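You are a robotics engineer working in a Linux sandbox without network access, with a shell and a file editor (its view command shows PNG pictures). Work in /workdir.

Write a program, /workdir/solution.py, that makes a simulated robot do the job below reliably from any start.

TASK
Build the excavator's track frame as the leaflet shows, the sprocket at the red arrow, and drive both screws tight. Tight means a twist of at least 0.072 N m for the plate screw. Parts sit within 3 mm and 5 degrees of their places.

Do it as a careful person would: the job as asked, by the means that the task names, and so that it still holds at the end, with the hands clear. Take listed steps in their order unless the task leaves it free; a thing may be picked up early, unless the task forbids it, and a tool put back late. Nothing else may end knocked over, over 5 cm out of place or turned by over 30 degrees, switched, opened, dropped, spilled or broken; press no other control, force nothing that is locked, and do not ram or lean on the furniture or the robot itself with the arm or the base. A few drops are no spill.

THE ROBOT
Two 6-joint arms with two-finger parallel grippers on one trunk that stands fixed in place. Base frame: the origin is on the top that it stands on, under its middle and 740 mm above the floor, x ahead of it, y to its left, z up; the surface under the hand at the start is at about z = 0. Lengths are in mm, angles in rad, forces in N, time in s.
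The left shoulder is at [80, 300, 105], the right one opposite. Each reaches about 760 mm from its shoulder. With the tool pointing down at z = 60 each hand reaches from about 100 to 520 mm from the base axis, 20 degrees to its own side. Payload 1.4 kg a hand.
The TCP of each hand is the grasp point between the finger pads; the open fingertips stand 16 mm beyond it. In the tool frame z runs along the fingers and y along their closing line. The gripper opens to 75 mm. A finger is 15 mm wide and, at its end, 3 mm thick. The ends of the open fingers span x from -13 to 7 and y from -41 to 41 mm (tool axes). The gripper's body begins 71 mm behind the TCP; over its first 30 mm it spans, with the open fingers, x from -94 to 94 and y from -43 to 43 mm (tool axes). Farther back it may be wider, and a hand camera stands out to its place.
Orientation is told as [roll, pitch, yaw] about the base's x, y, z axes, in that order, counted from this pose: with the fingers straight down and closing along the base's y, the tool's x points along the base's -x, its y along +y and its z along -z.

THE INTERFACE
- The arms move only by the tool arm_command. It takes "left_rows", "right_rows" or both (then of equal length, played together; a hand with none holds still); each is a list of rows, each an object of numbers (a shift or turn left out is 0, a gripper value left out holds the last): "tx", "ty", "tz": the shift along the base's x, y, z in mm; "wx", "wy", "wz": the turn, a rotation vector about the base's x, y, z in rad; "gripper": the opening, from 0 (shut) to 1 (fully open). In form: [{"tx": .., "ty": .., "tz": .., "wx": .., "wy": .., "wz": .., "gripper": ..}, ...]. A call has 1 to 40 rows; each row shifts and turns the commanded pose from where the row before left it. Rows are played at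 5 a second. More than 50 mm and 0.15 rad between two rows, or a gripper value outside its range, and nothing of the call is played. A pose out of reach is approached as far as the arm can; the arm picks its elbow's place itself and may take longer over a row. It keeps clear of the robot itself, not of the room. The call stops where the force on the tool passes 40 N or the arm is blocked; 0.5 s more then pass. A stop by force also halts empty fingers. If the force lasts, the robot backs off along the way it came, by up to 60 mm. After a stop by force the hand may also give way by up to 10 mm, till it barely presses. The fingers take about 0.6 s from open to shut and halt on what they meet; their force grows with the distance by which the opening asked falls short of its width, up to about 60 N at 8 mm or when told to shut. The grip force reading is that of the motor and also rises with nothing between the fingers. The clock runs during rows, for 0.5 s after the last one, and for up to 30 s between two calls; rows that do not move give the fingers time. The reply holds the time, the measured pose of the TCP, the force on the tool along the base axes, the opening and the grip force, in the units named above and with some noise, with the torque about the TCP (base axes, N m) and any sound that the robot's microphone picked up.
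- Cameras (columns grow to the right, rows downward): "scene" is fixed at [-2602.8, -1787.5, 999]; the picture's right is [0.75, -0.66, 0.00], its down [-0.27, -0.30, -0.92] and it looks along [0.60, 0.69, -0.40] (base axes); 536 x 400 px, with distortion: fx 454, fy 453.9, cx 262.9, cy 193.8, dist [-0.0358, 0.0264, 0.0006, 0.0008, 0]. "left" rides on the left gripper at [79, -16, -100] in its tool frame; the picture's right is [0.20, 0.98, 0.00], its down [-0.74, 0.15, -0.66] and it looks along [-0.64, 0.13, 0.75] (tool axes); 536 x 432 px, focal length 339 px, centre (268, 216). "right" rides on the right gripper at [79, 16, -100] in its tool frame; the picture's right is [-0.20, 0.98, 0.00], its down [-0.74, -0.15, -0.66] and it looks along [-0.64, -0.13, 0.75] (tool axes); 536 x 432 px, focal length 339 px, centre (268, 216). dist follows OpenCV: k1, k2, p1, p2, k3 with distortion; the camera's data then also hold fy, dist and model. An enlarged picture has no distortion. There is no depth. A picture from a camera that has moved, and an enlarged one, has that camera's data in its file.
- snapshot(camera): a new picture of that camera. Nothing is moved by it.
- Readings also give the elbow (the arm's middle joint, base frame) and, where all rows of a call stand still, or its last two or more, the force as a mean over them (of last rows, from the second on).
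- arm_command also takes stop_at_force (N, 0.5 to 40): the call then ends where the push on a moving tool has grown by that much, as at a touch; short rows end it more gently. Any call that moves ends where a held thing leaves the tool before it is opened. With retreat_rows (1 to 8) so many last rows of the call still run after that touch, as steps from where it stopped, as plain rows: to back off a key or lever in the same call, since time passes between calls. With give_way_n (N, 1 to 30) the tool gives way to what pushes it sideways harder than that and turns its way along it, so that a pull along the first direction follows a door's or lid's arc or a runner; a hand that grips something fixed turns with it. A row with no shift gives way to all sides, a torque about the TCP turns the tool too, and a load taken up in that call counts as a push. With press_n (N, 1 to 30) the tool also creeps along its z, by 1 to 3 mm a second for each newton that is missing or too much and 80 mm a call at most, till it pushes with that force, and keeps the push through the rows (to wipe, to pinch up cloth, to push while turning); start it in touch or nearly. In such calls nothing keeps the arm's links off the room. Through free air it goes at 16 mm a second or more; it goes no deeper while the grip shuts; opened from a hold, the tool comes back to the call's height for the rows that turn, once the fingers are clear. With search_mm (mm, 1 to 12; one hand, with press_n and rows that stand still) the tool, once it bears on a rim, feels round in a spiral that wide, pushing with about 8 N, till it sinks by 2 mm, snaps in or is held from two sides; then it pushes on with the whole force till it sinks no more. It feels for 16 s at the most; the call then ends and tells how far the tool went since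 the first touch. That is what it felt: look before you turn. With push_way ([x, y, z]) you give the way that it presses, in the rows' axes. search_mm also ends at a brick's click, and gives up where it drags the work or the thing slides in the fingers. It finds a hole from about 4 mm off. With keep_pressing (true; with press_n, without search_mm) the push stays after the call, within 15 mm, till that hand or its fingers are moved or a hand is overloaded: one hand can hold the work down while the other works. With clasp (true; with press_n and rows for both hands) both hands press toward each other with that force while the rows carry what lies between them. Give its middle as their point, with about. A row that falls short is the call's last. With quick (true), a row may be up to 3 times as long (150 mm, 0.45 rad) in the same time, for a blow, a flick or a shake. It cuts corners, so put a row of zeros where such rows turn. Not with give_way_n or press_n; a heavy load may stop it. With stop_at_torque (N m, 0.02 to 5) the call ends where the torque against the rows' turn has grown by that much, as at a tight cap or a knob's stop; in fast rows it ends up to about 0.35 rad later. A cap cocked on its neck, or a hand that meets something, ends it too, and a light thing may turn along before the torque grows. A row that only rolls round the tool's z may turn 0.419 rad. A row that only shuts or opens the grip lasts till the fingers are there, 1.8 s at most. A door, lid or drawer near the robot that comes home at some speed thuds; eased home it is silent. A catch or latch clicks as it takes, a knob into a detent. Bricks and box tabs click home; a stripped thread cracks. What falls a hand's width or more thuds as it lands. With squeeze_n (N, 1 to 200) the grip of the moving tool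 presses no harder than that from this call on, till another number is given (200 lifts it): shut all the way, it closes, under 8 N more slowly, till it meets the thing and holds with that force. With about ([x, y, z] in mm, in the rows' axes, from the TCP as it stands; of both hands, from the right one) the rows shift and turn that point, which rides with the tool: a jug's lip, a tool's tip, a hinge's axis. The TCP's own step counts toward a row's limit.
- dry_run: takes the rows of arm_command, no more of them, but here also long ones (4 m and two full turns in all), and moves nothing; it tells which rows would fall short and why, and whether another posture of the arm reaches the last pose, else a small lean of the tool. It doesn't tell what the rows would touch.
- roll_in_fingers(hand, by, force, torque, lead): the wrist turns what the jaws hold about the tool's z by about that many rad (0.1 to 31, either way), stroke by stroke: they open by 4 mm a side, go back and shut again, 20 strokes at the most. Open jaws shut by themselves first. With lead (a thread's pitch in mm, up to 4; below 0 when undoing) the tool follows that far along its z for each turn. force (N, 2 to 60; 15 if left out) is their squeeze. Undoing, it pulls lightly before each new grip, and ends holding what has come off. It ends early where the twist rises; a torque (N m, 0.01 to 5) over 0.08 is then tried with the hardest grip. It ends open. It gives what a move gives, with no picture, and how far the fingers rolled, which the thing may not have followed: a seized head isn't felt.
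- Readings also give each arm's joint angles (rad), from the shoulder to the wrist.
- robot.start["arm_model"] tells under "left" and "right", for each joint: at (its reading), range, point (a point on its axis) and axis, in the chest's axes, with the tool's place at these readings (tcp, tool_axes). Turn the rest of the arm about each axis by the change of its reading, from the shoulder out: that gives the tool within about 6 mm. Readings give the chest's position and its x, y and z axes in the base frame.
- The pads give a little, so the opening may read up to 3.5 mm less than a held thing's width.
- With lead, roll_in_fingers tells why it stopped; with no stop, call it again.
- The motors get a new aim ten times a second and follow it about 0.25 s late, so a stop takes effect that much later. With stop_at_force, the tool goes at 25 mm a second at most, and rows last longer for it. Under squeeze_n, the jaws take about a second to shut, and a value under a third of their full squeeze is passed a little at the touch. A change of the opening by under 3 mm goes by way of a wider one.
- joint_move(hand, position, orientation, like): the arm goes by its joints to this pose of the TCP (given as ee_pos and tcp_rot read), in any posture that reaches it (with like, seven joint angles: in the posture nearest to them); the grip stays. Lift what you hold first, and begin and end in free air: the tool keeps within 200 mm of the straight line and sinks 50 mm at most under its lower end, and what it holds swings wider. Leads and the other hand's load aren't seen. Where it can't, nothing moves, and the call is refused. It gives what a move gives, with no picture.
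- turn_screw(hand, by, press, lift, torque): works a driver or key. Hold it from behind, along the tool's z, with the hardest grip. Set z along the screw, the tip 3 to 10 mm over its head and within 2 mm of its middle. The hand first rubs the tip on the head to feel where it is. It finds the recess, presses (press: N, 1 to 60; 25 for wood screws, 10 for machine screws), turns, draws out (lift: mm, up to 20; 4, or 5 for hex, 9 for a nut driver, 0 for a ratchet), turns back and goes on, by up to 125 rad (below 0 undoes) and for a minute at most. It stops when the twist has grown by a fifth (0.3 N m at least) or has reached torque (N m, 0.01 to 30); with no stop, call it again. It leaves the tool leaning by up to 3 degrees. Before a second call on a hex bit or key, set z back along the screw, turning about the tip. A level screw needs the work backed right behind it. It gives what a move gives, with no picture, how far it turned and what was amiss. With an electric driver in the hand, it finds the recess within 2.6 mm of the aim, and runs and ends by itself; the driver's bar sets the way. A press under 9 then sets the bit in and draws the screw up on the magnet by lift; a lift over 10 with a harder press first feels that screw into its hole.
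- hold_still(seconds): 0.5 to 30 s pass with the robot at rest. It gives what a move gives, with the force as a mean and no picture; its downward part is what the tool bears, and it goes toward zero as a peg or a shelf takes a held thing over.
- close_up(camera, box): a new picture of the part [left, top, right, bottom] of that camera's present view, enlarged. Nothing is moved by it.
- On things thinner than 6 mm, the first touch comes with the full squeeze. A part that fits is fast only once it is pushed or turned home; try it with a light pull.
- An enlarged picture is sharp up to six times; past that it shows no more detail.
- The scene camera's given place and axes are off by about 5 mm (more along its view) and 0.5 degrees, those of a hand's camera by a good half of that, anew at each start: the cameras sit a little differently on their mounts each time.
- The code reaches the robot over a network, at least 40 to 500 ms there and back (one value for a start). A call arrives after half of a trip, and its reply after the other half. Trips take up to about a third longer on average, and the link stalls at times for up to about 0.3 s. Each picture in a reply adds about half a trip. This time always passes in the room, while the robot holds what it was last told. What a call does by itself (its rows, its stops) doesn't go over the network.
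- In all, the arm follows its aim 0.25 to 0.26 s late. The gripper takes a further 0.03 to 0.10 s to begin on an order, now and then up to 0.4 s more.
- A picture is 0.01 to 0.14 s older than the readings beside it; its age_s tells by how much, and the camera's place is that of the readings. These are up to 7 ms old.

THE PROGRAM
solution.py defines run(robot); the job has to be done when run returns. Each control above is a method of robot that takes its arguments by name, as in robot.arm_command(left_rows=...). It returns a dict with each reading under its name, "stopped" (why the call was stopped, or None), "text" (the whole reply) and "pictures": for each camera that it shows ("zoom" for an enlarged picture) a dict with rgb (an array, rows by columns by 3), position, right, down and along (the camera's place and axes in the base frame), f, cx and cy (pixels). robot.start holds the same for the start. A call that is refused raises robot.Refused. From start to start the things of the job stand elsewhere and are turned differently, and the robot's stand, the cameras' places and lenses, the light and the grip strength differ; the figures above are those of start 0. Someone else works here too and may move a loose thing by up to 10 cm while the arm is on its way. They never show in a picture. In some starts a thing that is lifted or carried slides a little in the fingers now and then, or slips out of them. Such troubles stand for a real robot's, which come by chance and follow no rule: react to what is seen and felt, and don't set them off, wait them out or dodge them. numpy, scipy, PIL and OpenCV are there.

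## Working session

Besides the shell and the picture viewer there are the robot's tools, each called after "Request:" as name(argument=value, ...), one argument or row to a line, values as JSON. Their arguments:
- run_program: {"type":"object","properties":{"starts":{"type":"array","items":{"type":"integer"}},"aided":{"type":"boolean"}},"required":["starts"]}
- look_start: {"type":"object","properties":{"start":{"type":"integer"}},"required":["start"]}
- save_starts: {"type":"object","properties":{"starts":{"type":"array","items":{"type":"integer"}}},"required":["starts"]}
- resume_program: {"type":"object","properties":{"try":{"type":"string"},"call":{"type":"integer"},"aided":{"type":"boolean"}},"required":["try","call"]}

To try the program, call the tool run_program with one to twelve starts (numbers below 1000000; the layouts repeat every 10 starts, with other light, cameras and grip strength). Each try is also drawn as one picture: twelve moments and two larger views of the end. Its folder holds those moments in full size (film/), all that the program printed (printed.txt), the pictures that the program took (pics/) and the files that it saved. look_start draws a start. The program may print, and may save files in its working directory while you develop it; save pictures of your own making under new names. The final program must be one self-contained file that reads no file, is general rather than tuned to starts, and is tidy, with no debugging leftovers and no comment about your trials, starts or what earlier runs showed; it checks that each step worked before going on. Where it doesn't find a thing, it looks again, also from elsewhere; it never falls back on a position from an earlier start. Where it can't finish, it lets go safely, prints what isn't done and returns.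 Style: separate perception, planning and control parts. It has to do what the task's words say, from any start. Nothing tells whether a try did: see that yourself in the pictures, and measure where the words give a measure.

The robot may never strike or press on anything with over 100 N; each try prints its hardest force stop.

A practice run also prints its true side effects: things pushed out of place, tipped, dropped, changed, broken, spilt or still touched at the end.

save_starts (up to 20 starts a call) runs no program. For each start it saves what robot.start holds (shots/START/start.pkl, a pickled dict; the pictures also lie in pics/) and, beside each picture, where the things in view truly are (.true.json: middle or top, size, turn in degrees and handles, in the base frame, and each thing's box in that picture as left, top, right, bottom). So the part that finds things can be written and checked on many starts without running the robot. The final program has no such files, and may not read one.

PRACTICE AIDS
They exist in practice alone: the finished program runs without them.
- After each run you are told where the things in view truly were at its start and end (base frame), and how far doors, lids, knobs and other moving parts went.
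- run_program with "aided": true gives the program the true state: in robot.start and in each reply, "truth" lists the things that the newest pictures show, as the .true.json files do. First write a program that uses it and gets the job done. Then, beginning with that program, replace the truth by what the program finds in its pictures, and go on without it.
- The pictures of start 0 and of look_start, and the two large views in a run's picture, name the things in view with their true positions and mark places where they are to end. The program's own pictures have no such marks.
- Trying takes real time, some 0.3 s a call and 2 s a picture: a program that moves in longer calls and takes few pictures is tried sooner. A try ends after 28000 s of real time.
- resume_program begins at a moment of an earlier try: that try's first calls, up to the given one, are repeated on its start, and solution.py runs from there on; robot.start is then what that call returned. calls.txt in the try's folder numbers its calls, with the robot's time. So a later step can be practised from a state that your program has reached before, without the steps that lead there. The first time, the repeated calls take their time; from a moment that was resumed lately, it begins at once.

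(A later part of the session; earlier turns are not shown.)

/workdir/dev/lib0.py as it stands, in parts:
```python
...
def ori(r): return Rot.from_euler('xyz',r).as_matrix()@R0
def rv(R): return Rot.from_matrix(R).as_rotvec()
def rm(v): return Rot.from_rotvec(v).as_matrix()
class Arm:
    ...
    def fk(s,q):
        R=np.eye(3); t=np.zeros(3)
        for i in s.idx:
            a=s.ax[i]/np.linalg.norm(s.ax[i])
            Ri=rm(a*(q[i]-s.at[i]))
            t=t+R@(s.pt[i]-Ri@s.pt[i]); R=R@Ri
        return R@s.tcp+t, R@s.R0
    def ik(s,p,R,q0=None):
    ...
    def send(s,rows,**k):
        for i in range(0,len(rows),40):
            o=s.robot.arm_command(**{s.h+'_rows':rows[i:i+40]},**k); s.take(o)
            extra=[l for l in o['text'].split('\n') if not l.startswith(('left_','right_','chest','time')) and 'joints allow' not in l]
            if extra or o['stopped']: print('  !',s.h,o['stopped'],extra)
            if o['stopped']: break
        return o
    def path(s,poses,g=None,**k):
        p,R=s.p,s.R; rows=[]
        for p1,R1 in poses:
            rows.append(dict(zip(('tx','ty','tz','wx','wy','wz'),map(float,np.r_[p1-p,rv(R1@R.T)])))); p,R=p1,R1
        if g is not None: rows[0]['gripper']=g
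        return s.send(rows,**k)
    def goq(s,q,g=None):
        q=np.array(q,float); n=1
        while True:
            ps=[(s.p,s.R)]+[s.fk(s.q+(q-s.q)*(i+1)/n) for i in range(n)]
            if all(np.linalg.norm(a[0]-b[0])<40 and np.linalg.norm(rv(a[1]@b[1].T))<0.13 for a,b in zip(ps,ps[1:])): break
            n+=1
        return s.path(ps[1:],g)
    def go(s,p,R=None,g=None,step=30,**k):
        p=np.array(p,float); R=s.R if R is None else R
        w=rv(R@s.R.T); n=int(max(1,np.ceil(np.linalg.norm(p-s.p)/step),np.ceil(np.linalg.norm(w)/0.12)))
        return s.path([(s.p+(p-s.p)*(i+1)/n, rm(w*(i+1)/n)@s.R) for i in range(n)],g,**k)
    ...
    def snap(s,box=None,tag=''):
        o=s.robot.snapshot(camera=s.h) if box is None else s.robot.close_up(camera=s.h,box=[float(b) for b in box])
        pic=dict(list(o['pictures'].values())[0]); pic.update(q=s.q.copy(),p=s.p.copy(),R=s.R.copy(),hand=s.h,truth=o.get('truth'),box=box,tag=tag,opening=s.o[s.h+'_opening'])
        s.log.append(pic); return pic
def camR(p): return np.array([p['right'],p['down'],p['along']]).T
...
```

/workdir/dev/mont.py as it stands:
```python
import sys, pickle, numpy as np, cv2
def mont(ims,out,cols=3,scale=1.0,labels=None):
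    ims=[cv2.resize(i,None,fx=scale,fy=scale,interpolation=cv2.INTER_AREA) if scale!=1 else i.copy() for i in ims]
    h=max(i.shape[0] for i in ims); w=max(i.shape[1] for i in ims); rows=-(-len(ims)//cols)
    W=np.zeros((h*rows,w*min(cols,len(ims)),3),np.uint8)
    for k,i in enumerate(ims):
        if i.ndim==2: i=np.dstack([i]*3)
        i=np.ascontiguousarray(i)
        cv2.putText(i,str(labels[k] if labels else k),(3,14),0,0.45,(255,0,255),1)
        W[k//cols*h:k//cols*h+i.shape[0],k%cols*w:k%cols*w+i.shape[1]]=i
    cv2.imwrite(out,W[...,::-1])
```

View /workdir/pics/a.png

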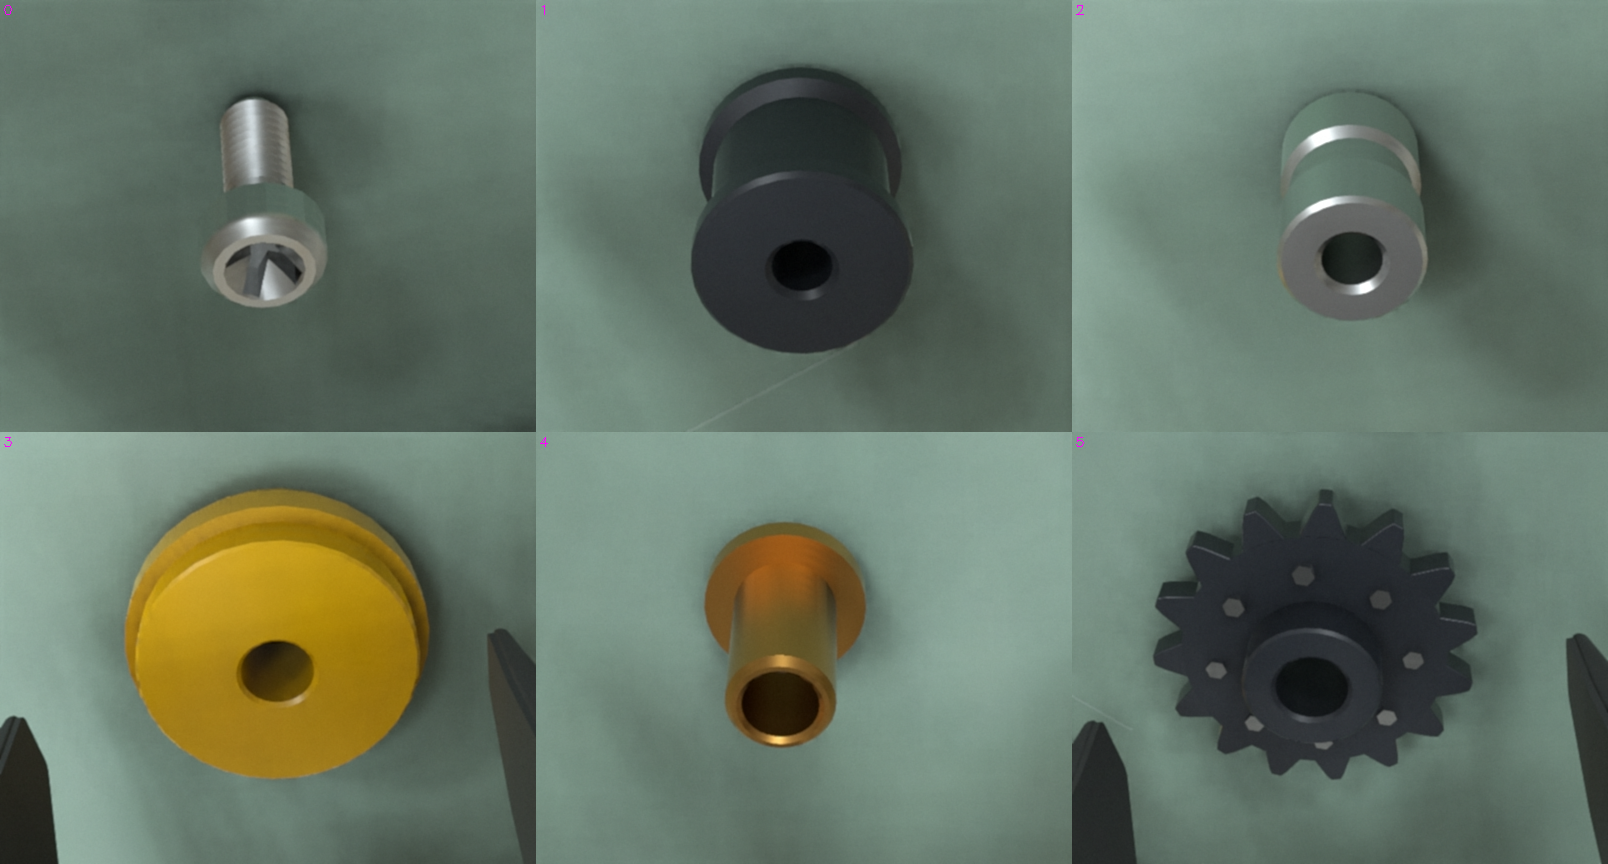

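View /workdir/pics/b.png

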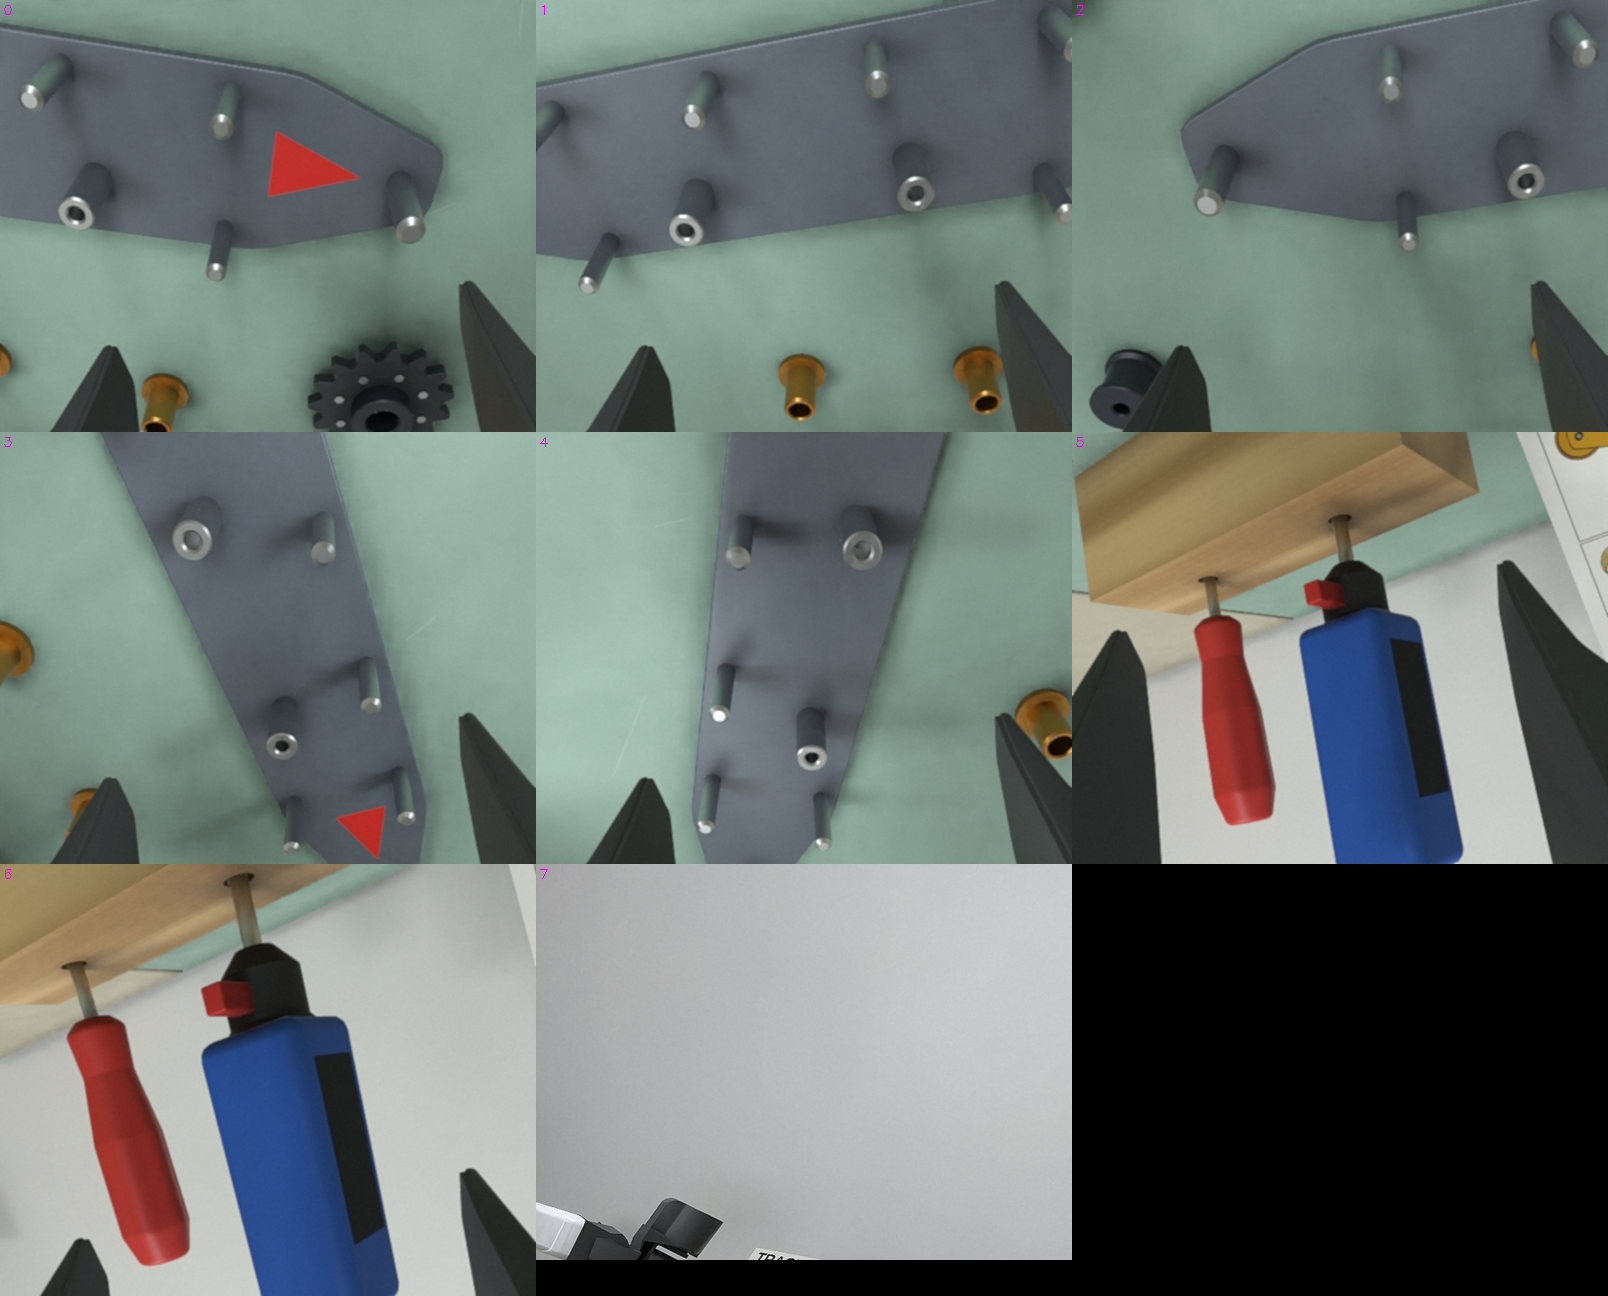

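```bash
cd /workdir/dev; cat > t3.py <<'EOF'
from lib0 import *
d=pickle.load(open('../runs/006_start10/log.pkl','rb'))
ps=[p for p in d['pics'] if p.get('tag')=='frame']
obs=[dict(T1=(222,126),T2=(31,98),P1=(76,212),C1=(217,272),A1=(410,229),r1=(276,131),r2=(268,197),r0=(361,177)),
dict(T3=(157,117),T2=(341,83),P2=(150,230),P1=(380,193),C2=(52,285),C1=(528,213)),
dict(A2=(136,204),T4=(319,90),T3=(512,53),C2=(337,241),P2=(454,180)),
dict(P2=(192,107),T3=(322,120),P1=(282,313),T2=(370,273),T1=(406,385),C1=(291,414),r2=(337,386),r1=(385,374),r0=(377,426)),
dict(P1=(326,118),T2=(202,125),T3=(183,283),P2=(275,325),T4=(170,394),C2=(287,411))]
def pts(g):
    a,t1,t2,yt,c,yc,p,yp,hp,r0,r1,rw,ry=g; h=36
    return dict(A1=(-a,0,h),A2=(a,0,h),T1=(-t1,yt,h),T2=(-t2,yt,h),T3=(t2,yt,h),T4=(t1,yt,h),C1=(-c,yc,h),C2=(c,yc,h),P1=(-p,yp,hp),P2=(p,yp,hp),r0=(-r0,ry,4),r1=(-r1,ry-rw,4),r2=(-r1,ry+rw,4))
F=rm([0,0,np.radians(-95)]); Fp=np.array([248,-177,0])
def res(x):
    P=pts(x[:13]); r=[]
    for k,(p,o) in enumerate(zip(ps,obs)):
        e=x[13+6*k:19+6*k]; C=p['position']+e[:3]; R=rm(e[3:])@camR(p)
        for n,u in o.items():
            Y=(F@np.array(P[n])+Fp-C)@R; r+=list(Y[:2]/Y[2]*p['f']+[p['cx'],p['cy']]-u)
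        r+=list(e[:3]/10)+list(e[3:]/0.05)
    return np.array(r)
r=least_squares(res,np.r_[120,75,25,-18,70,20,35,10,29,110,85,10,0,np.zeros(30)])
print(dict(zip('a,t1,t2,yt,c,yc,p,yp,hp,r0,r1,rw,ry'.split(','),r.x[:13].round(2)))); print(r.x[13:].reshape(-1,6).round(3)); print(np.sqrt(np.mean(r.fun**2)))
# outline points on z=4
def back(k,u,z):
    p=ps[k]; e=r.x[13+6*k:19+6*k]; C=p['position']+e[:3]; R=rm(e[3:])@camR(p)
    v=R@np.r_[(np.array(u)-[p['cx'],p['cy']])/p['f'],1]; return (F.T@(C+v*(z-C[2])/v[2]-Fp)).round(1)
for u in ((0,29),(290,74),(310,80),(436,148),(443,160),(436,200),(270,247),(240,248),(0,216)): print(back(0,u,4))
for u in ((110,135),(116,124),(240,48),(262,40),(300,221),(140,199),(125,175)): print(back(2,u,4))
EOF
python3 t3.py
```

```text
{'a': np.float64(131.83), 't1': np.float64(73.46), 't2': np.float64(24.65), 'yt': np.float64(-22.27), 'c': np.float64(74.85), 'yc': np.float64(22.36), 'p': np.float64(35.21), 'yp': np.float64(10.36), 'hp': np.float64(32.71), 'r0': np.float64(121.76), 'r1': np.float64(91.86), 'rw': np.float64(10.89), 'ry': np.float64(-0.33)}
[[-1.0384e+01 -2.7320e+00  6.5900e+00  8.8000e-02 -4.4000e-02 -1.9000e-02]
 [-5.3200e-01  1.0709e+01  1.1896e+01 -7.0000e-03 -8.0000e-03 -4.9000e-02]
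 [-6.3400e+00 -5.5310e+00  1.2398e+01  2.8000e-02 -3.5000e-02 -3.3000e-02]
 [-2.3609e+01  3.6150e+00  5.1980e+00 -6.0000e-03 -1.0500e-01 -4.5000e-02]
 [ 1.2583e+01  1.0834e+01  1.1944e+01 -2.0000e-02  8.0000e-03 -4.4000e-02]]
2.1886338319742045
[-11.  -27.6   4. ]
[-92.7 -28.5   4. ]
[-98.9 -27.7   4. ]
[-144.2  -13.6    4. ]
[-147.9  -10.1    4. ]
[-150.3    3.9    4. ]
[-95.4  29.7   4. ]
[-84.7  31.5   4. ]
[-3.5 29.9  4. ]
[141.5 -10.2   4. ]
[138.4 -13.1   4. ]
[ 94.7 -27.9   4. ]
[ 87.9 -28.9   4. ]
[85.5 30.4  4. ]
[139.   12.5   4. ]
[141.2   3.4   4. ]
```

```bash
cd /workdir; cat > solution.py <<'EOF'
import sys; sys.path.insert(0,'/workdir/dev')
from lib0 import *
def run(robot):
    t0=time.time()
    A=Arm(robot,'right'); rng=np.random.default_rng(1)
    tr={t['name']:t for t in robot.start['truth']}
    F=np.array(tr['track frame']['centre'])
    c=robot.start['pictures']['right']; cp=A.R.T@(c['position']-A.p); cR=A.R.T@camR(c)
    A.goq([0.3,-0.1,0,1.7,1.48,1.565,0],0.0)
    qs=[]
    while len(qs)<44:
        q=rng.uniform([-0.3,-0.7,0,0.9,0.5,0.7,-1.9],[1.6,0.8,0,2.5,1.48,2.4,1.9])
        if len(qs)>=22: q[4]=rng.uniform(0.9,1.48); q[5]=rng.uniform(1.3,1.85)
        p,R=A.fk(q)
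        if not (75<p[2]<(300 if len(qs)<22 else 130)) or p[0]>380 or p[0]<130 or p[1]>0 or p[1]<-400 or R[2,2]>-0.6: continue
        C=p+R@cp; Y=(F-C)@(R@cR); u=Y[:2]/Y[2]*339+[268,216]
        if Y[2]<100 or not(170<u[0]<370 and 50<u[1]<140) or C[2]<130: continue
        qs.append(q)
    qs.sort(key=lambda q:q[6])
    for k,q in enumerate(qs):
        if A.p[2]<130:
            qq,e=A.ik(A.p+[0,0,40],A.R); A.goq(qq)
        p,R=A.fk(q)
        zs=min(A.fk(A.q+(q-A.q)*s)[0][2] for s in np.linspace(0,1,8))
        if zs<70: print('skip',k); continue
        A.goq(q); pic=A.snap(tag='pose'); pic['target']=q; pic['force']=A.o['right_contact_force']
    # small steps
    A.goq([0.5,0.1,0,1.7,1.3,1.565,-0.5])
    A.go([270,-177,70],ori([0,0,0.2]))
    A.snap(tag='step')
    for ax in ('tx','ty','tz'):
        for st in (1,1,1,1,-1,-1,-1,-1):
            A.send([{ax:st}]); print(ax,st,A.p,A.o['right_contact_force']); A.snap(tag='step')
    pickle.dump(dict(start=robot.start,pics=A.log),open('log.pkl','wb'))
    print('real',time.time()-t0)
EOF
```

```text
(no output)
```

Request:
run_program(
  starts=[20,7],
  aided=true,
)

```text
start 20: the program ran to its end; ended at 167 s after 174 calls; force stops 0; side effects: none; picture: runs/007_start20/film.png
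truly, at the start (base frame, mm): track frame middle [248.0, -177.0, 18.0], turned -95.0 degrees; idler wheel middle [312.0, -535.0, 10.0], turned -172.0 degrees; side plate middle [435.0, -186.0, 16.0], turned -93.0 degrees; plate screw middle [510.0, -309.0, 8.0], turned 112.0 degrees; plate screw middle [495.0, -361.0, 8.0], turned 136.0 degrees; screw block middle [430.0, -395.0, 10.0], turned -90.0 degrees; plate rest middle [435.0, -186.0, 7.0], turned -93.0 degrees; track frame leaflet middle [638.0, -263.0, 133.0], turned -92.0 degrees; electric cross screwdriver middle [470.0, -529.0, 159.0], turned -93.0 degrees; electric cross screwdriver shaft middle [470.0, -529.0, 55.0], turned to -0.0 degrees (shut 0.0, open 360.0); tool block middle [468.0, -571.0, 35.0], turned -93.0 degrees; box of track bolts middle [700.0, 283.0, 29.0], turned -89.0 degrees; cross screwdriver middle [466.0, -612.0, 101.0], turned -93.0 degrees; box of shims middle [708.0, 147.0, 25.0], turned -88.0 degrees
truly, at the end (base frame, mm): track frame middle [248.0, -177.0, 18.0], turned -95.0 degrees; axle bush middle [339.0, -205.0, 12.0], turned -176.0 degrees; axle bush middle [353.0, -136.0, 12.0], turned -30.0 degrees; drive sprocket middle [347.0, -49.0, 10.0], turned -14.0 degrees; idler wheel middle [312.0, -535.0, 10.0], turned -172.0 degrees; side plate middle [435.0, -186.0, 16.0], turned -93.0 degrees; plate screw middle [510.0, -309.0, 8.0], turned 112.0 degrees; plate screw middle [495.0, -361.0, 8.0], turned 136.0 degrees; plate rest middle [435.0, -186.0, 7.0], turned -93.0 degrees; screw block middle [430.0, -395.0, 10.0], turned -90.0 degrees; box of track bolts middle [700.0, 283.0, 29.0], turned -89.0 degrees; box of shims middle [708.0, 147.0, 25.0], turned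 -88.0 degrees; track frame leaflet middle [638.0, -263.0, 133.0], turned -92.0 degrees; electric cross screwdriver middle [470.0, -529.0, 159.0], turned -93.0 degrees; tool block middle [468.0, -571.0, 35.0], turned -93.0 degrees
truly, parts that move: electric cross screwdriver shaft turns from 0 (shut) to 360 (open) degrees: -0 at the start, -0 to -0 on the way, -0 at the end; way bar (green end pushed in: it drives in; red: o slides from -5 (shut) to 5 (open) mm: 5 at the start, 5 to 5 on the way, 5 at the end
tx 1 [ 270.6 -176.3   70.5] [-0.9, 0.7, 1.0]
tx 1 [ 270.8 -175.3   70.5] [-2.6, -0.1, 1.4]
tx 1 [ 271.6 -175.5   69.5] [-3.4, -1.6, -1.6]
tx 1 [ 272.1 -175.6   69.7] [-3.7, -1.4, -0.9]
tx -1 [ 272.3 -175.9   70.1] [0.7, 0.6, 0.4]
tx -1 [ 272.  -175.4   70.1] [2.0, 1.1, 0.5]
tx -1 [ 270.4 -175.4   69.8] [3.7, 1.2, -0.7]
tx -1 [ 270.5 -175.7   70.5] [2.6, 1.5, 0.9]
ty 1 [ 269.6 -174.9   70.3] [3.2, 0.9, 1.5]
ty 1 [ 269.3 -174.5   70.2] [2.0, 0.7, 0.9]
ty 1 [ 269.  -173.7   70.2] [-0.7, -1.8, -0.3]
ty 1 [ 268.5 -172.8   70.2] [-1.3, -1.3, -1.2]
ty -1 [ 269.1 -173.5   70.4] [1.5, 1.2, 0.1]
ty -1 [ 269.4 -174.    70.4] [-0.1, 0.8, 0.7]
ty -1 [ 269.8 -175.2   70. ] [-1.3, -0.1, 0.5]
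ty -1 [ 269.9 -175.5   70. ] [0.5, 0.9, -0.5]
tz 1 [ 270.  -175.7   70.2] [-0.7, 0.4, -1.5]
tz 1 [ 270.3 -175.7   70.6] [1.3, 0.7, -0.8]
tz 1 [ 271.  -175.6   72. ] [2.3, 1.1, -2.0]
tz 1 [ 270.8 -175.6   72.5] [2.9, 1.3, -0.3]
tz -1 [ 270.6 -175.6   72.9] [-2.1, -1.4, -1.0]
tz -1 [ 269.  -176.4   71.8] [2.8, 2.6, 1.7]
tz -1 [ 269.2 -176.7   71.8] [0.4, 0.3, -0.1]
tz -1 [ 270.  -176.4   71.6] [-0.8, 1.1, 1.9]
real 129.8756754398346

start 7: the program ran to its end; ended at 156 s after 170 calls; force stops 0; side effects: none; picture: runs/007_start7/film.png
truly, at the start (base frame, mm): track frame middle [287.0, -234.0, 18.0], turned -104.0 degrees; idler wheel middle [140.0, -491.0, 10.0], turned -134.0 degrees; carrier roller middle [374.0, -203.0, 12.0], turned 67.0 degrees; side plate middle [427.0, -185.0, 16.0], turned -90.0 degrees; plate screw middle [482.0, -304.0, 8.0], turned 100.0 degrees; plate screw middle [502.0, -330.0, 8.0], turned -45.0 degrees; screw block middle [430.0, -395.0, 10.0], turned -90.0 degrees; plate rest middle [427.0, -185.0, 7.0], turned -90.0 degrees; track frame leaflet middle [668.0, -263.0, 133.0], turned -92.0 degrees; electric cross screwdriver middle [498.0, -555.0, 159.0], turned -112.0 degrees; box of track bolts middle [700.0, 283.0, 29.0], turned -89.0 degrees; tool block middle [483.0, -595.0, 35.0], turned -112.0 degrees; cross screwdriver middle [467.0, -633.0, 101.0], turned -112.0 degrees; box of shims middle [708.0, 147.0, 25.0], turned -88.0 degrees
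truly, at the end (base frame, mm): track frame middle [287.0, -234.0, 18.0], turned -104.0 degrees; axle bush middle [471.0, -21.0, 12.0], turned -174.0 degrees; idler wheel middle [140.0, -491.0, 10.0], turned -134.0 degrees; track roller middle [368.0, -15.0, 12.0], turned 69.0 degrees; carrier roller middle [286.0, -53.0, 12.0], turned 137.0 degrees; side plate middle [427.0, -185.0, 16.0], turned -90.0 degrees; plate screw middle [482.0, -304.0, 8.0], turned 100.0 degrees; plate screw middle [502.0, -330.0, 8.0], turned -45.0 degrees; plate rest middle [427.0, -185.0, 7.0], turned -90.0 degrees; screw block middle [430.0, -395.0, 10.0], turned -90.0 degrees; box of track bolts middle [700.0, 283.0, 29.0], turned -89.0 degrees; box of shims middle [708.0, 147.0, 25.0], turned -88.0 degrees; track frame leaflet middle [668.0, -263.0, 133.0], turned -92.0 degrees; electric cross screwdriver middle [498.0, -555.0, 159.0], turned -112.0 degrees
truly, parts that move: electric cross screwdriver shaft turns from 0 (shut) to 360 (open) degrees: -0 at the start, -0 to -0 on the way, -0 at the end; way bar (green end pushed in: it drives in; red: o slides from -5 (shut) to 5 (open) mm: 5 at the start, 5 to 5 on the way, 5 at the end
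tx 1 [ 271.9 -177.8   69.3] [-0.8, -0.2, -0.2]
tx 1 [ 272.4 -177.3   69.3] [-2.4, 0.3, -0.6]
tx 1 [ 274.3 -177.5   69.7] [-4.1, -1.8, -1.1]
tx 1 [ 274.9 -177.2   69.8] [-5.7, -1.7, -0.9]
tx -1 [ 274.9 -177.1   70. ] [2.1, 1.4, 0.5]
tx -1 [ 273.2 -177.6   69. ] [1.7, 0.6, 0.6]
tx -1 [ 273.3 -177.3   69.4] [1.5, 0.2, -0.3]
tx -1 [ 272.  -177.8   69.3] [3.6, 2.1, 0.9]
ty 1 [ 271.1 -177.1   69.1] [1.6, 0.2, 1.3]
ty 1 [ 272.  -175.1   69.9] [0.2, -1.1, -0.3]
ty 1 [ 271.6 -174.2   70. ] [-2.3, -2.6, -1.1]
ty 1 [ 271.6 -174.2   70. ] [-2.7, -1.3, -1.2]
ty -1 [ 271.7 -174.1   70. ] [-1.6, -1.7, -1.3]
ty -1 [ 272.  -175.3   69.9] [1.3, 0.8, 0.0]
ty -1 [ 271.7 -175.6   69.7] [3.5, 1.4, 0.8]
ty -1 [ 272.1 -176.6   69.5] [3.1, 1.6, 0.8]
tz 1 [ 272.  -177.4   70. ] [0.5, 0.6, -0.9]
tz 1 [ 271.6 -177.5   70.9] [0.4, 1.5, -3.2]
tz 1 [ 271.4 -177.5   72.3] [0.3, 1.7, -2.5]
tz 1 [ 271.4 -177.5   72.3] [0.2, 0.9, -1.7]
tz -1 [ 271.8 -176.8   72.7] [-0.6, -0.3, -2.4]
tz -1 [ 272.  -176.5   72.6] [-2.8, -1.2, -1.0]
tz -1 [ 271.7 -176.5   71.6] [-1.6, -1.1, 1.1]
tz -1 [ 271.2 -176.7   70.7] [0.1, -1.8, 3.0]
real 124.5443115234375
```

```bash
cd /workdir/dev; cat > vis0.py <<'EOF'
from lib0 import *
import cv2
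def unit(v): return v/np.linalg.norm(v,axis=-1,keepdims=True)
class View:
    def __init__(s,pic):
        s.pic=pic; s.rgb=pic['rgb']; s.f=pic['f']; s.c=np.array([pic['cx'],pic['cy']])-0.5
        U,_,V=np.linalg.svd(camR(pic)); s.R=U@V; s.C=np.array(pic['position'],float)
        lab=cv2.cvtColor(s.rgb.astype(np.float32)/255,cv2.COLOR_RGB2Lab)*np.float32([1,1.3,1.3])
        s.lab=cv2.GaussianBlur(lab,(0,0),0.7); s.free=np.ones(s.rgb.shape[:2],bool)
    def pix(s,Y): return Y[...,:2]/Y[...,2:]*s.f+s.c
    def inside(s,u,m=3):
        h,w=s.free.shape; ok=(u[:,0]>m)&(u[:,1]>m)&(u[:,0]<w-1-m)&(u[:,1]<h-1-m)
        ok[ok]=s.free[u[ok,1].round().astype(int),u[ok,0].round().astype(int)]
        return ok
    def profile(s,u,n,reach):
        k=np.arange(-reach-1,reach+2); t=n[:,::-1]*[1,-1]
        P=(u[:,None,None]+n[:,None,None]*k[None,:,None,None]+t[:,None,None]*np.array([-1.3,0,1.3])[None,None,:,None]).astype(np.float32)
        v=cv2.remap(s.lab,P.reshape(len(u),-1,2),None,cv2.INTER_LINEAR,borderMode=cv2.BORDER_REPLICATE).reshape(len(u),len(k),3,3).mean(2)
        return np.linalg.norm(v[:,2:]-v[:,:-2],axis=2)/2
    def peaks(s,u,n,reach,floor=0.7):
        g=s.profile(u,n,reach+1); a,b,c=g[:,:-2],g[:,1:-1],g[:,2:]
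        pk=(b>=a)&(b>c)&(b>floor)
        d=np.arange(-reach,reach+1)+np.where(pk,(a-c)/np.minimum(2*(a-2*b+c),-1e-9),0)
        return d,np.where(pk,b,0)
def seg(a,b,step):
    a,b=np.array(a,float),np.array(b,float); n=step if isinstance(step,int) else max(2,int(np.linalg.norm(b-a)/step))
    return a+(b-a)*((np.arange(n)+.5)/n)[:,None], np.tile(unit(b-a),(n,1))
def circ(c,r,n,a0=0,a1=2*np.pi):
    a=a0+(a1-a0)*(np.arange(n)+.5)/n
    return np.c_[np.cos(a),np.sin(a),0*a]*r+c, np.c_[-np.sin(a),np.cos(a),0*a]
def hidden(X,E,cyls):
    out=np.zeros(len(X),bool)
    D=(E-X); D=D[:,:2]/D[:,2:]
    for x,y,r,z0,z1 in cyls:
        o=X[:,:2]-[x,y]
        t=np.clip(-(o*D).sum(1)/np.maximum((D*D).sum(1),1e-9),np.maximum(z0-X[:,2],0),z1-X[:,2])
        out|=(X[:,2]<z1-0.05)&(np.linalg.norm(o+D*t[:,None],axis=1)<r)
    return out
def screen(v,R,t,X,T):
    Y=X@R.T+t; u=v.pix(Y); d=v.pix(Y+T@R.T*0.1)-u
    return Y,u,unit(d)[:,::-1]*[1,-1]
def coarse(v,model,R,t,reach,turns=(0,),scales=(1,),cap=4):
    X,T=model(-R.T@t)[:2]; Y,u,n=screen(v,R,t,X,T); ok=Y[:,2]>20; u,n=u[ok],n[ok]
    lab=cv2.GaussianBlur(v.lab,(0,0),1.0)
    gx,gy=cv2.Sobel(lab,-1,1,0)/8,cv2.Sobel(lab,-1,0,1)/8
    a,b,c=(gx*gx).sum(2),(gy*gy).sum(2),(gx*gy).sum(2); m=np.sqrt(a+b)+1e-6
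    k=np.minimum(m,cap)/cap/m**2*v.free
    F=[cv2.GaussianBlur(cv2.copyMakeBorder((f*k).astype(np.float32),reach,reach,reach,reach,0),(0,0),1.0) for f in (a-b,2*c)]
    h,w=m.shape; ok=(u[:,0]>0)&(u[:,1]>0)&(u[:,0]<w)&(u[:,1]<h); u0=u[ok].mean(0); best=None
    for an in turns:
      for sc in scales:
        Q=rm([0,0,an])[:2,:2]; uu=np.round((u-u0)@Q.T*sc+u0).astype(int); nn=n@Q.T
        ok=(uu[:,0]>=0)&(uu[:,1]>=0)&(uu[:,0]<w)&(uu[:,1]<h); S=np.zeros((2*reach+1,)*2,np.float32)
        for (x,y),(p,q) in zip(uu[ok],nn[ok]):
            S+=F[0][y:y+2*reach+1,x:x+2*reach+1]*np.float32(p*p-q*q)+F[1][y:y+2*reach+1,x:x+2*reach+1]*np.float32(2*p*q)
        j=np.unravel_index(S.argmax(),S.shape)
        if best is None or S[j]>best[0]: best=(S[j],an,sc,np.array(j[::-1])-reach)
    _,an,sc,sh=best
    r0=unit(np.r_[(u0-v.c)/v.f,1]); r1=unit(np.r_[(u0+sh-v.c)/v.f,1])
    Q=rm(np.cross(r0,r1))@rm(r0*an); dist=np.median(Y@r0)
    return Q@R,Q@(t+r0*dist*(1/sc-1))
def refine(v,model,R,t,sigmas=(5,3,2,1.2,0.8,0.8),prior=(20,0.1)):
    R0,t0=R,t
    for sg in sigmas:
        X,T=model(-R.T@t)[:2]; Y,u,n=screen(v,R,t,X,T); ok=(Y[:,2]>20)&v.inside(u); X,Y,u,n=X[ok],Y[ok],u[ok],n[ok]
        d,g=v.peaks(u,n,int(2.5*sg)+1)
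        sc=np.sqrt(np.minimum(g,10))*np.exp(-d*d/(2*(1.5*sg)**2)); j=sc.argmax(1); i=np.arange(len(j)); d,g=d[i,j],g[i,j]
        w0=np.minimum(g,4)/4
        G=np.c_[n*v.f/Y[:,2:],-(n*Y[:,:2]).sum(1)*v.f/Y[:,2]**2]; J=np.c_[G,np.cross(Y-t,G)]
        P=np.diag(1/np.repeat(prior,3)**2); e0=np.r_[t-t0,rv(R@R0.T)]; x=np.zeros(6)
        for _ in range(5):
            w=w0/(1+((d-J@x)/(sg*0.7))**2)**2
            H=J.T@(J*w[:,None])+P; x=np.linalg.solve(H,J.T@(w*d)-P@e0)
        R,t=rm(x[3:])@R,t+x[:3]
    e=d-J@x
    return R,t,dict(ok=ok,u=u,hit=u+n*d[:,None],n=n,w=w,e=e,H=H,good=np.mean((abs(e)<1)&(g>0)))
def draw(v,info,k=1):
    im=cv2.resize(v.rgb,None,fx=k,fy=k,interpolation=cv2.INTER_CUBIC)
    for u,w in zip(info['u'],info['w']):
        cv2.circle(im,tuple(np.round((u+0.5)*k-0.5).astype(int)),0 if k<2 else 1,(0,255,0) if w>0.2 else (255,0,0),-1)
    return im
EOF
cat > geo.py <<'EOF'
from vis0 import *
from mont import mont
G=dict(w=28,x1=84,w2=11,th=4,a=120,ha=35,ra=4,t1=68,t2=22.7,yt=-20,ht=35,rt=3,c=68,yc=20,hc=35,rc=3,p=32,yp=9.5,hp=28,rp=5.5,rh=2.5,r0=111,r1=84,rw=10,zr=4.1,bev=0.0,z0=0.0)
def frame_all(g,E):
    globals().update(g); parts=[]; vis=[]
    poly=[(-x1,-w),(x1,-w),(134,-w2),(134,w2),(x1,w),(-x1,w),(-134,w2),(-134,-w2)]
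    for k,(A,B) in enumerate(zip(poly,poly[1:]+poly[:1])):
        A,B=np.array(A,float),np.array(B,float); d=unit(B-A); nrm=np.array([d[1],-d[0]]); n=[50,14,4,14][k%4]
        facing=(E[:2]-A)@nrm/E[2]
        X,T=seg([*(A+d*5),th],[*(B-d*5),th],n); parts.append((X,T)); vis.append(np.full(n,facing<0.0))
        X,T=seg([*(A+d*5),z0],[*(B-d*5),z0],n); parts.append((X,T)); vis.append(np.full(n,facing>0.0))
    tri=[(-r0,0,zr),(-r1,-rw,zr),(-r1,rw,zr)]
    for A,B in zip(tri,tri[1:]+tri[:1]):
        A,B=np.array(A),np.array(B); parts.append(seg(A+(B-A)*.1,B-(B-A)*.1,10)); vis.append(np.ones(10,bool))
    pins=[(s*a,0,ra,ha) for s in(-1,1)]+[(x,yt,rt,ht) for x in(-t1,-t2,t2,t1)]+[(s*c,yc,rc,hc) for s in(-1,1)]+[(s*p,yp,rp,hp) for s in(-1,1)]
    for x,y,r,h in pins: parts.append(circ([x,y,h],r,14)); vis.append(np.ones(14,bool))
    for x,y,r,h in pins[-2:]: parts.append(circ([x,y,h+0.5],rh,10)); vis.append(np.ones(10,bool))
    X,T=np.vstack([q[0] for q in parts]),np.vstack([q[1] for q in parts])
    return X,T,np.concatenate(vis)&~hidden(X,E,[(x,y,r+1,0,h) for x,y,r,h in pins])
def frame_model(g):
    def m(E):
        X,T,v=frame_all(g,E); return X[v],T[v]
    return m
def fingermask(v):
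    if v.pic['box'] is None and v.pic['opening']<5:
        m=np.ones(v.free.shape,np.uint8); cv2.fillPoly(m,[np.array([(255,158),(272,158),(300,225),(385,335),(470,340),(470,432),(80,432),(80,335),(150,335),(235,225)])],0); v.free=m>0
def load(run):
    d=pickle.load(open(f'../runs/{run}/log.pkl','rb')); t=[t for t in d['start']['truth'] if t['name']=='track frame'][0]
    return d,rm([0,0,np.radians(t['yaw'])]),np.array([*t['centre'][:2],0.])
if __name__=='__main__':
    ims=[]; out={}
    for run in ('006_start10','007_start20','007_start7'):
        d,FR,Ft=load(run)
        for k,p in enumerate(d['pics']):
            if p.get('tag') not in('frame','pose','step'): continue
            v=View(p); fingermask(v); R,t=v.R.T@FR,v.R.T@(Ft-v.C)
            R,t=coarse(v,frame_model(G),R,t,int(0.16*v.f),np.radians(np.arange(-6,7,1.5)),(0.92,0.96,1,1.04,1.08))
            R,t,info=refine(v,frame_model(G),R,t); out[run,k]=(R,t)
            if len(ims)<5 or (k%6==0 and k<44): ims.append(draw(v,info)[:260])
            print(round(info['good'],2),end=' ')
    pickle.dump(out,open('poses0.pkl','wb'))
    mont(ims[:15],'../pics/a.png',3)
EOF
time python3 geo.py
```

```text
0.49 0.51 0.46 0.63 0.59 0.55 0.52 0.54 0.76 0.6 0.73 0.52 0.59 0.65 0.62 0.73 0.68 0.63 0.68 0.7 0.59 0.63 0.69 0.58 0.56 0.58 0.49 0.62 0.57 0.58 0.54 0.59 0.64 0.6 0.47 0.56 0.49 0.52 0.6 0.6 0.49 0.53 0.57 0.47 0.58 0.53 0.74 0.67 0.68 0.54 0.52 0.5 0.57 0.54 0.57 0.55 0.56 0.55 0.55 0.55 0.56 0.58 0.56 0.53 0.53 0.52 0.53 0.57 0.59 0.53 0.55 0.53 0.54 0.53 0.53 0.58 0.59 0.73 0.57 0.8 0.73 0.6 0.68 0.63 0.63 0.69 0.73 0.7 0.76 0.68 0.73 0.74 0.55 0.58 0.57 0.57 0.55 0.57 0.62 0.64 0.7 0.54 0.7 0.55 0.54 0.52 0.66 0.58 0.69 0.66 0.56 0.58 0.56 0.6 0.61 0.61 0.62 0.63 0.59 0.58 0.57 0.56 0.55 0.56 0.57 0.55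 0.58 0.57 0.57 0.6 0.58 0.58 0.57 0.57 0.58 0.56 0.59 0.56 0.54 0.57 0.58 0.57 0.57 
real	0m27.067s
user	0m26.844s
sys	0m0.493s
```

View /workdir/pics/a.png

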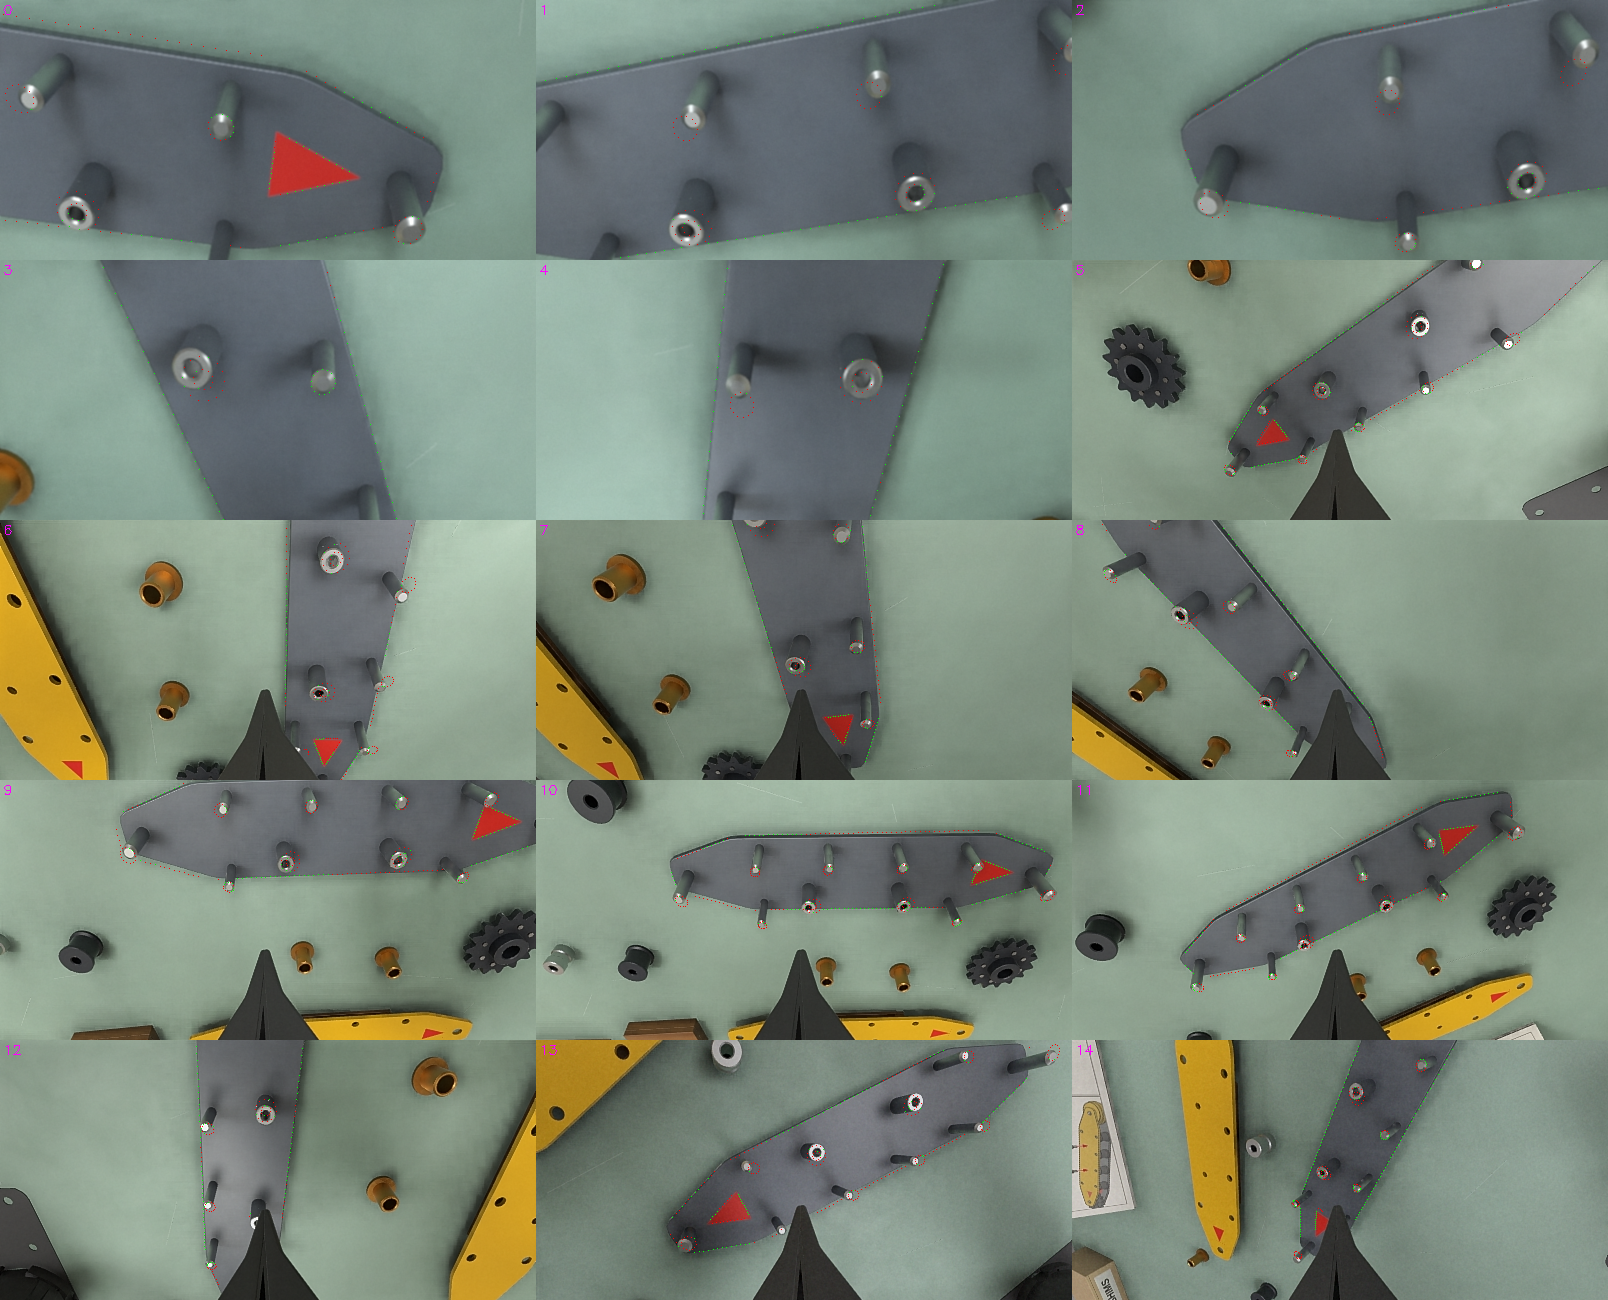

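```bash
cd /workdir/dev; cat > ba.py <<'EOF'
from vis0 import *
def bundle(views,poses,allfn,g,free,sigmas,extra_f=False):
    for sg in sigmas:
        K=len(free); S=np.eye(K)*1e-2; b=np.zeros(K); keep=[]; good=[]
        for v,(R,t) in zip(views,poses):
            E=-R.T@t; X,T,vis=allfn(g,E); Y,u,n=screen(v,R,t,X,T); ok=vis&(Y[:,2]>20)&v.inside(u)
            D=np.stack([(allfn({**g,k:g[k]+0.01},E)[0]-X)[ok]/0.01 for k in free],1); allfn(g,E)
            Y,u,n=Y[ok],u[ok],n[ok]; s=sg*max(1,v.f/500)
            d,gg=v.peaks(u,n,int(2.5*s)+1); sc=np.sqrt(np.minimum(gg,10))*np.exp(-d*d/(2*(1.5*s)**2)); j=sc.argmax(1); i=np.arange(len(j)); d,gg=d[i,j],gg[i,j]
            w=np.minimum(gg,4)/4/(1+(d/s)**2)**2; good.append(np.mean((abs(d)<0.7)&(gg>0)))
            Gm=np.c_[n*v.f/Y[:,2:],-(n*Y[:,:2]).sum(1)*v.f/Y[:,2]**2]; J=np.c_[Gm,np.cross(Y-t,Gm)]; A=np.einsum('nkj,nj->nk',D,Gm@R)
            H=J.T@(J*w[:,None])+np.diag([.01]*3+[300]*3); B=J.T@(A*w[:,None]); r=J.T@(w*d); Hi=np.linalg.inv(H)
            S+=A.T@(A*w[:,None])-B.T@Hi@B; b+=A.T@(w*d)-B.T@Hi@r; keep.append((Hi,B,r))
        dg=np.linalg.solve(S,b); g={**g,**{k:g[k]+x for k,x in zip(free,dg)}}
        new=[]
        for (R,t),(Hi,B,r) in zip(poses,keep):
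            x=Hi@(r-B@dg); new.append((rm(x[3:])@R,t+x[:3]))
        poses=new
    print('good',np.mean(good).round(3),{k:round(float(g[k]),2) for k in free})
    return g,poses
if __name__=='__main__':
    from geo import *
    P=pickle.load(open('poses0.pkl','rb')); D={r:load(r)[0] for r in set(k[0] for k in P)}
    keys=[k for k in P if D[k[0]]['pics'][k[1]]['tag']!='step']; views=[View(D[r]['pics'][k]) for r,k in keys]
    for v in views: fingermask(v)
    poses=[P[k] for k in keys]; g={**G,'ht':32,'hc':32,'hp':26.5,'ha':34}
    free=[k for k in G if k not in('bev','z0')]
    g,poses=bundle(views,poses,frame_all,g,[k for k in free if k not in('ra','rt','rc','rp','rh','th','zr')],[4,4,3,3,3,2,2,2])
    for it in range(2):
        poses=[refine(v,frame_model(g),*coarse(v,frame_model(g),R,t,12,np.radians([-1,0,1]),(0.98,1,1.02)),sigmas=(3,2,1.2,1))[:2] for v,(R,t) in zip(views,poses)]
        g,poses=bundle(views,poses,frame_all,g,free,[2,2,1.5,1.5,1,1,1,1,0.8,0.8,0.8])
    pickle.dump((g,dict(zip(keys,poses))),open('geo1.pkl','wb'))
    ims=[draw(v,refine(v,frame_model(g),R,t,(0.8,))[2],2)[:520] for v,(R,t) in list(zip(views,poses))[0:3]+list(zip(views,poses))[35:36]]
    mont(ims,'../pics/a.png',2,0.8)
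EOF
time python3 ba.py
```

```text
good 0.498 {'w': 28.33, 'x1': 84.62, 'w2': 11.48, 'a': 124.3, 'ha': 32.4, 't1': 70.37, 't2': 23.48, 'yt': -20.81, 'ht': 30.96, 'c': 70.61, 'yc': 22.3, 'hc': 30.52, 'p': 33.26, 'yp': 11.03, 'hp': 24.42, 'r0': 111.93, 'r1': 84.31, 'rw': 10.0}
good 0.632 {'w': 28.25, 'x1': 81.17, 'w2': 10.91, 'th': 0.52, 'a': 121.92, 'ha': 30.86, 'ra': 3.87, 't1': 68.75, 't2': 22.99, 'yt': -19.84, 'ht': 29.78, 'rt': 2.69, 'c': 69.79, 'yc': 22.36, 'hc': 27.92, 'rc': 2.7, 'p': 32.67, 'yp': 11.37, 'hp': 22.41, 'rp': 4.87, 'rh': 2.35, 'r0': 110.84, 'r1': 83.73, 'rw': 9.66, 'zr': 0.31}
good 0.652 {'w': 28.21, 'x1': 80.49, 'w2': 10.28, 'th': 0.2, 'a': 121.65, 'ha': 30.95, 'ra': 3.87, 't1': 68.75, 't2': 22.96, 'yt': -19.55, 'ht': 29.55, 'rt': 2.66, 'c': 69.81, 'yc': 22.48, 'hc': 27.55, 'rc': 2.74, 'p': 32.57, 'yp': 11.68, 'hp': 22.1, 'rp': 4.78, 'rh': 2.35, 'r0': 110.41, 'r1': 83.67, 'rw': 9.52, 'zr': 0.14}
real	1m32.126s
user	1m31.077s
sys	0m1.149s
```

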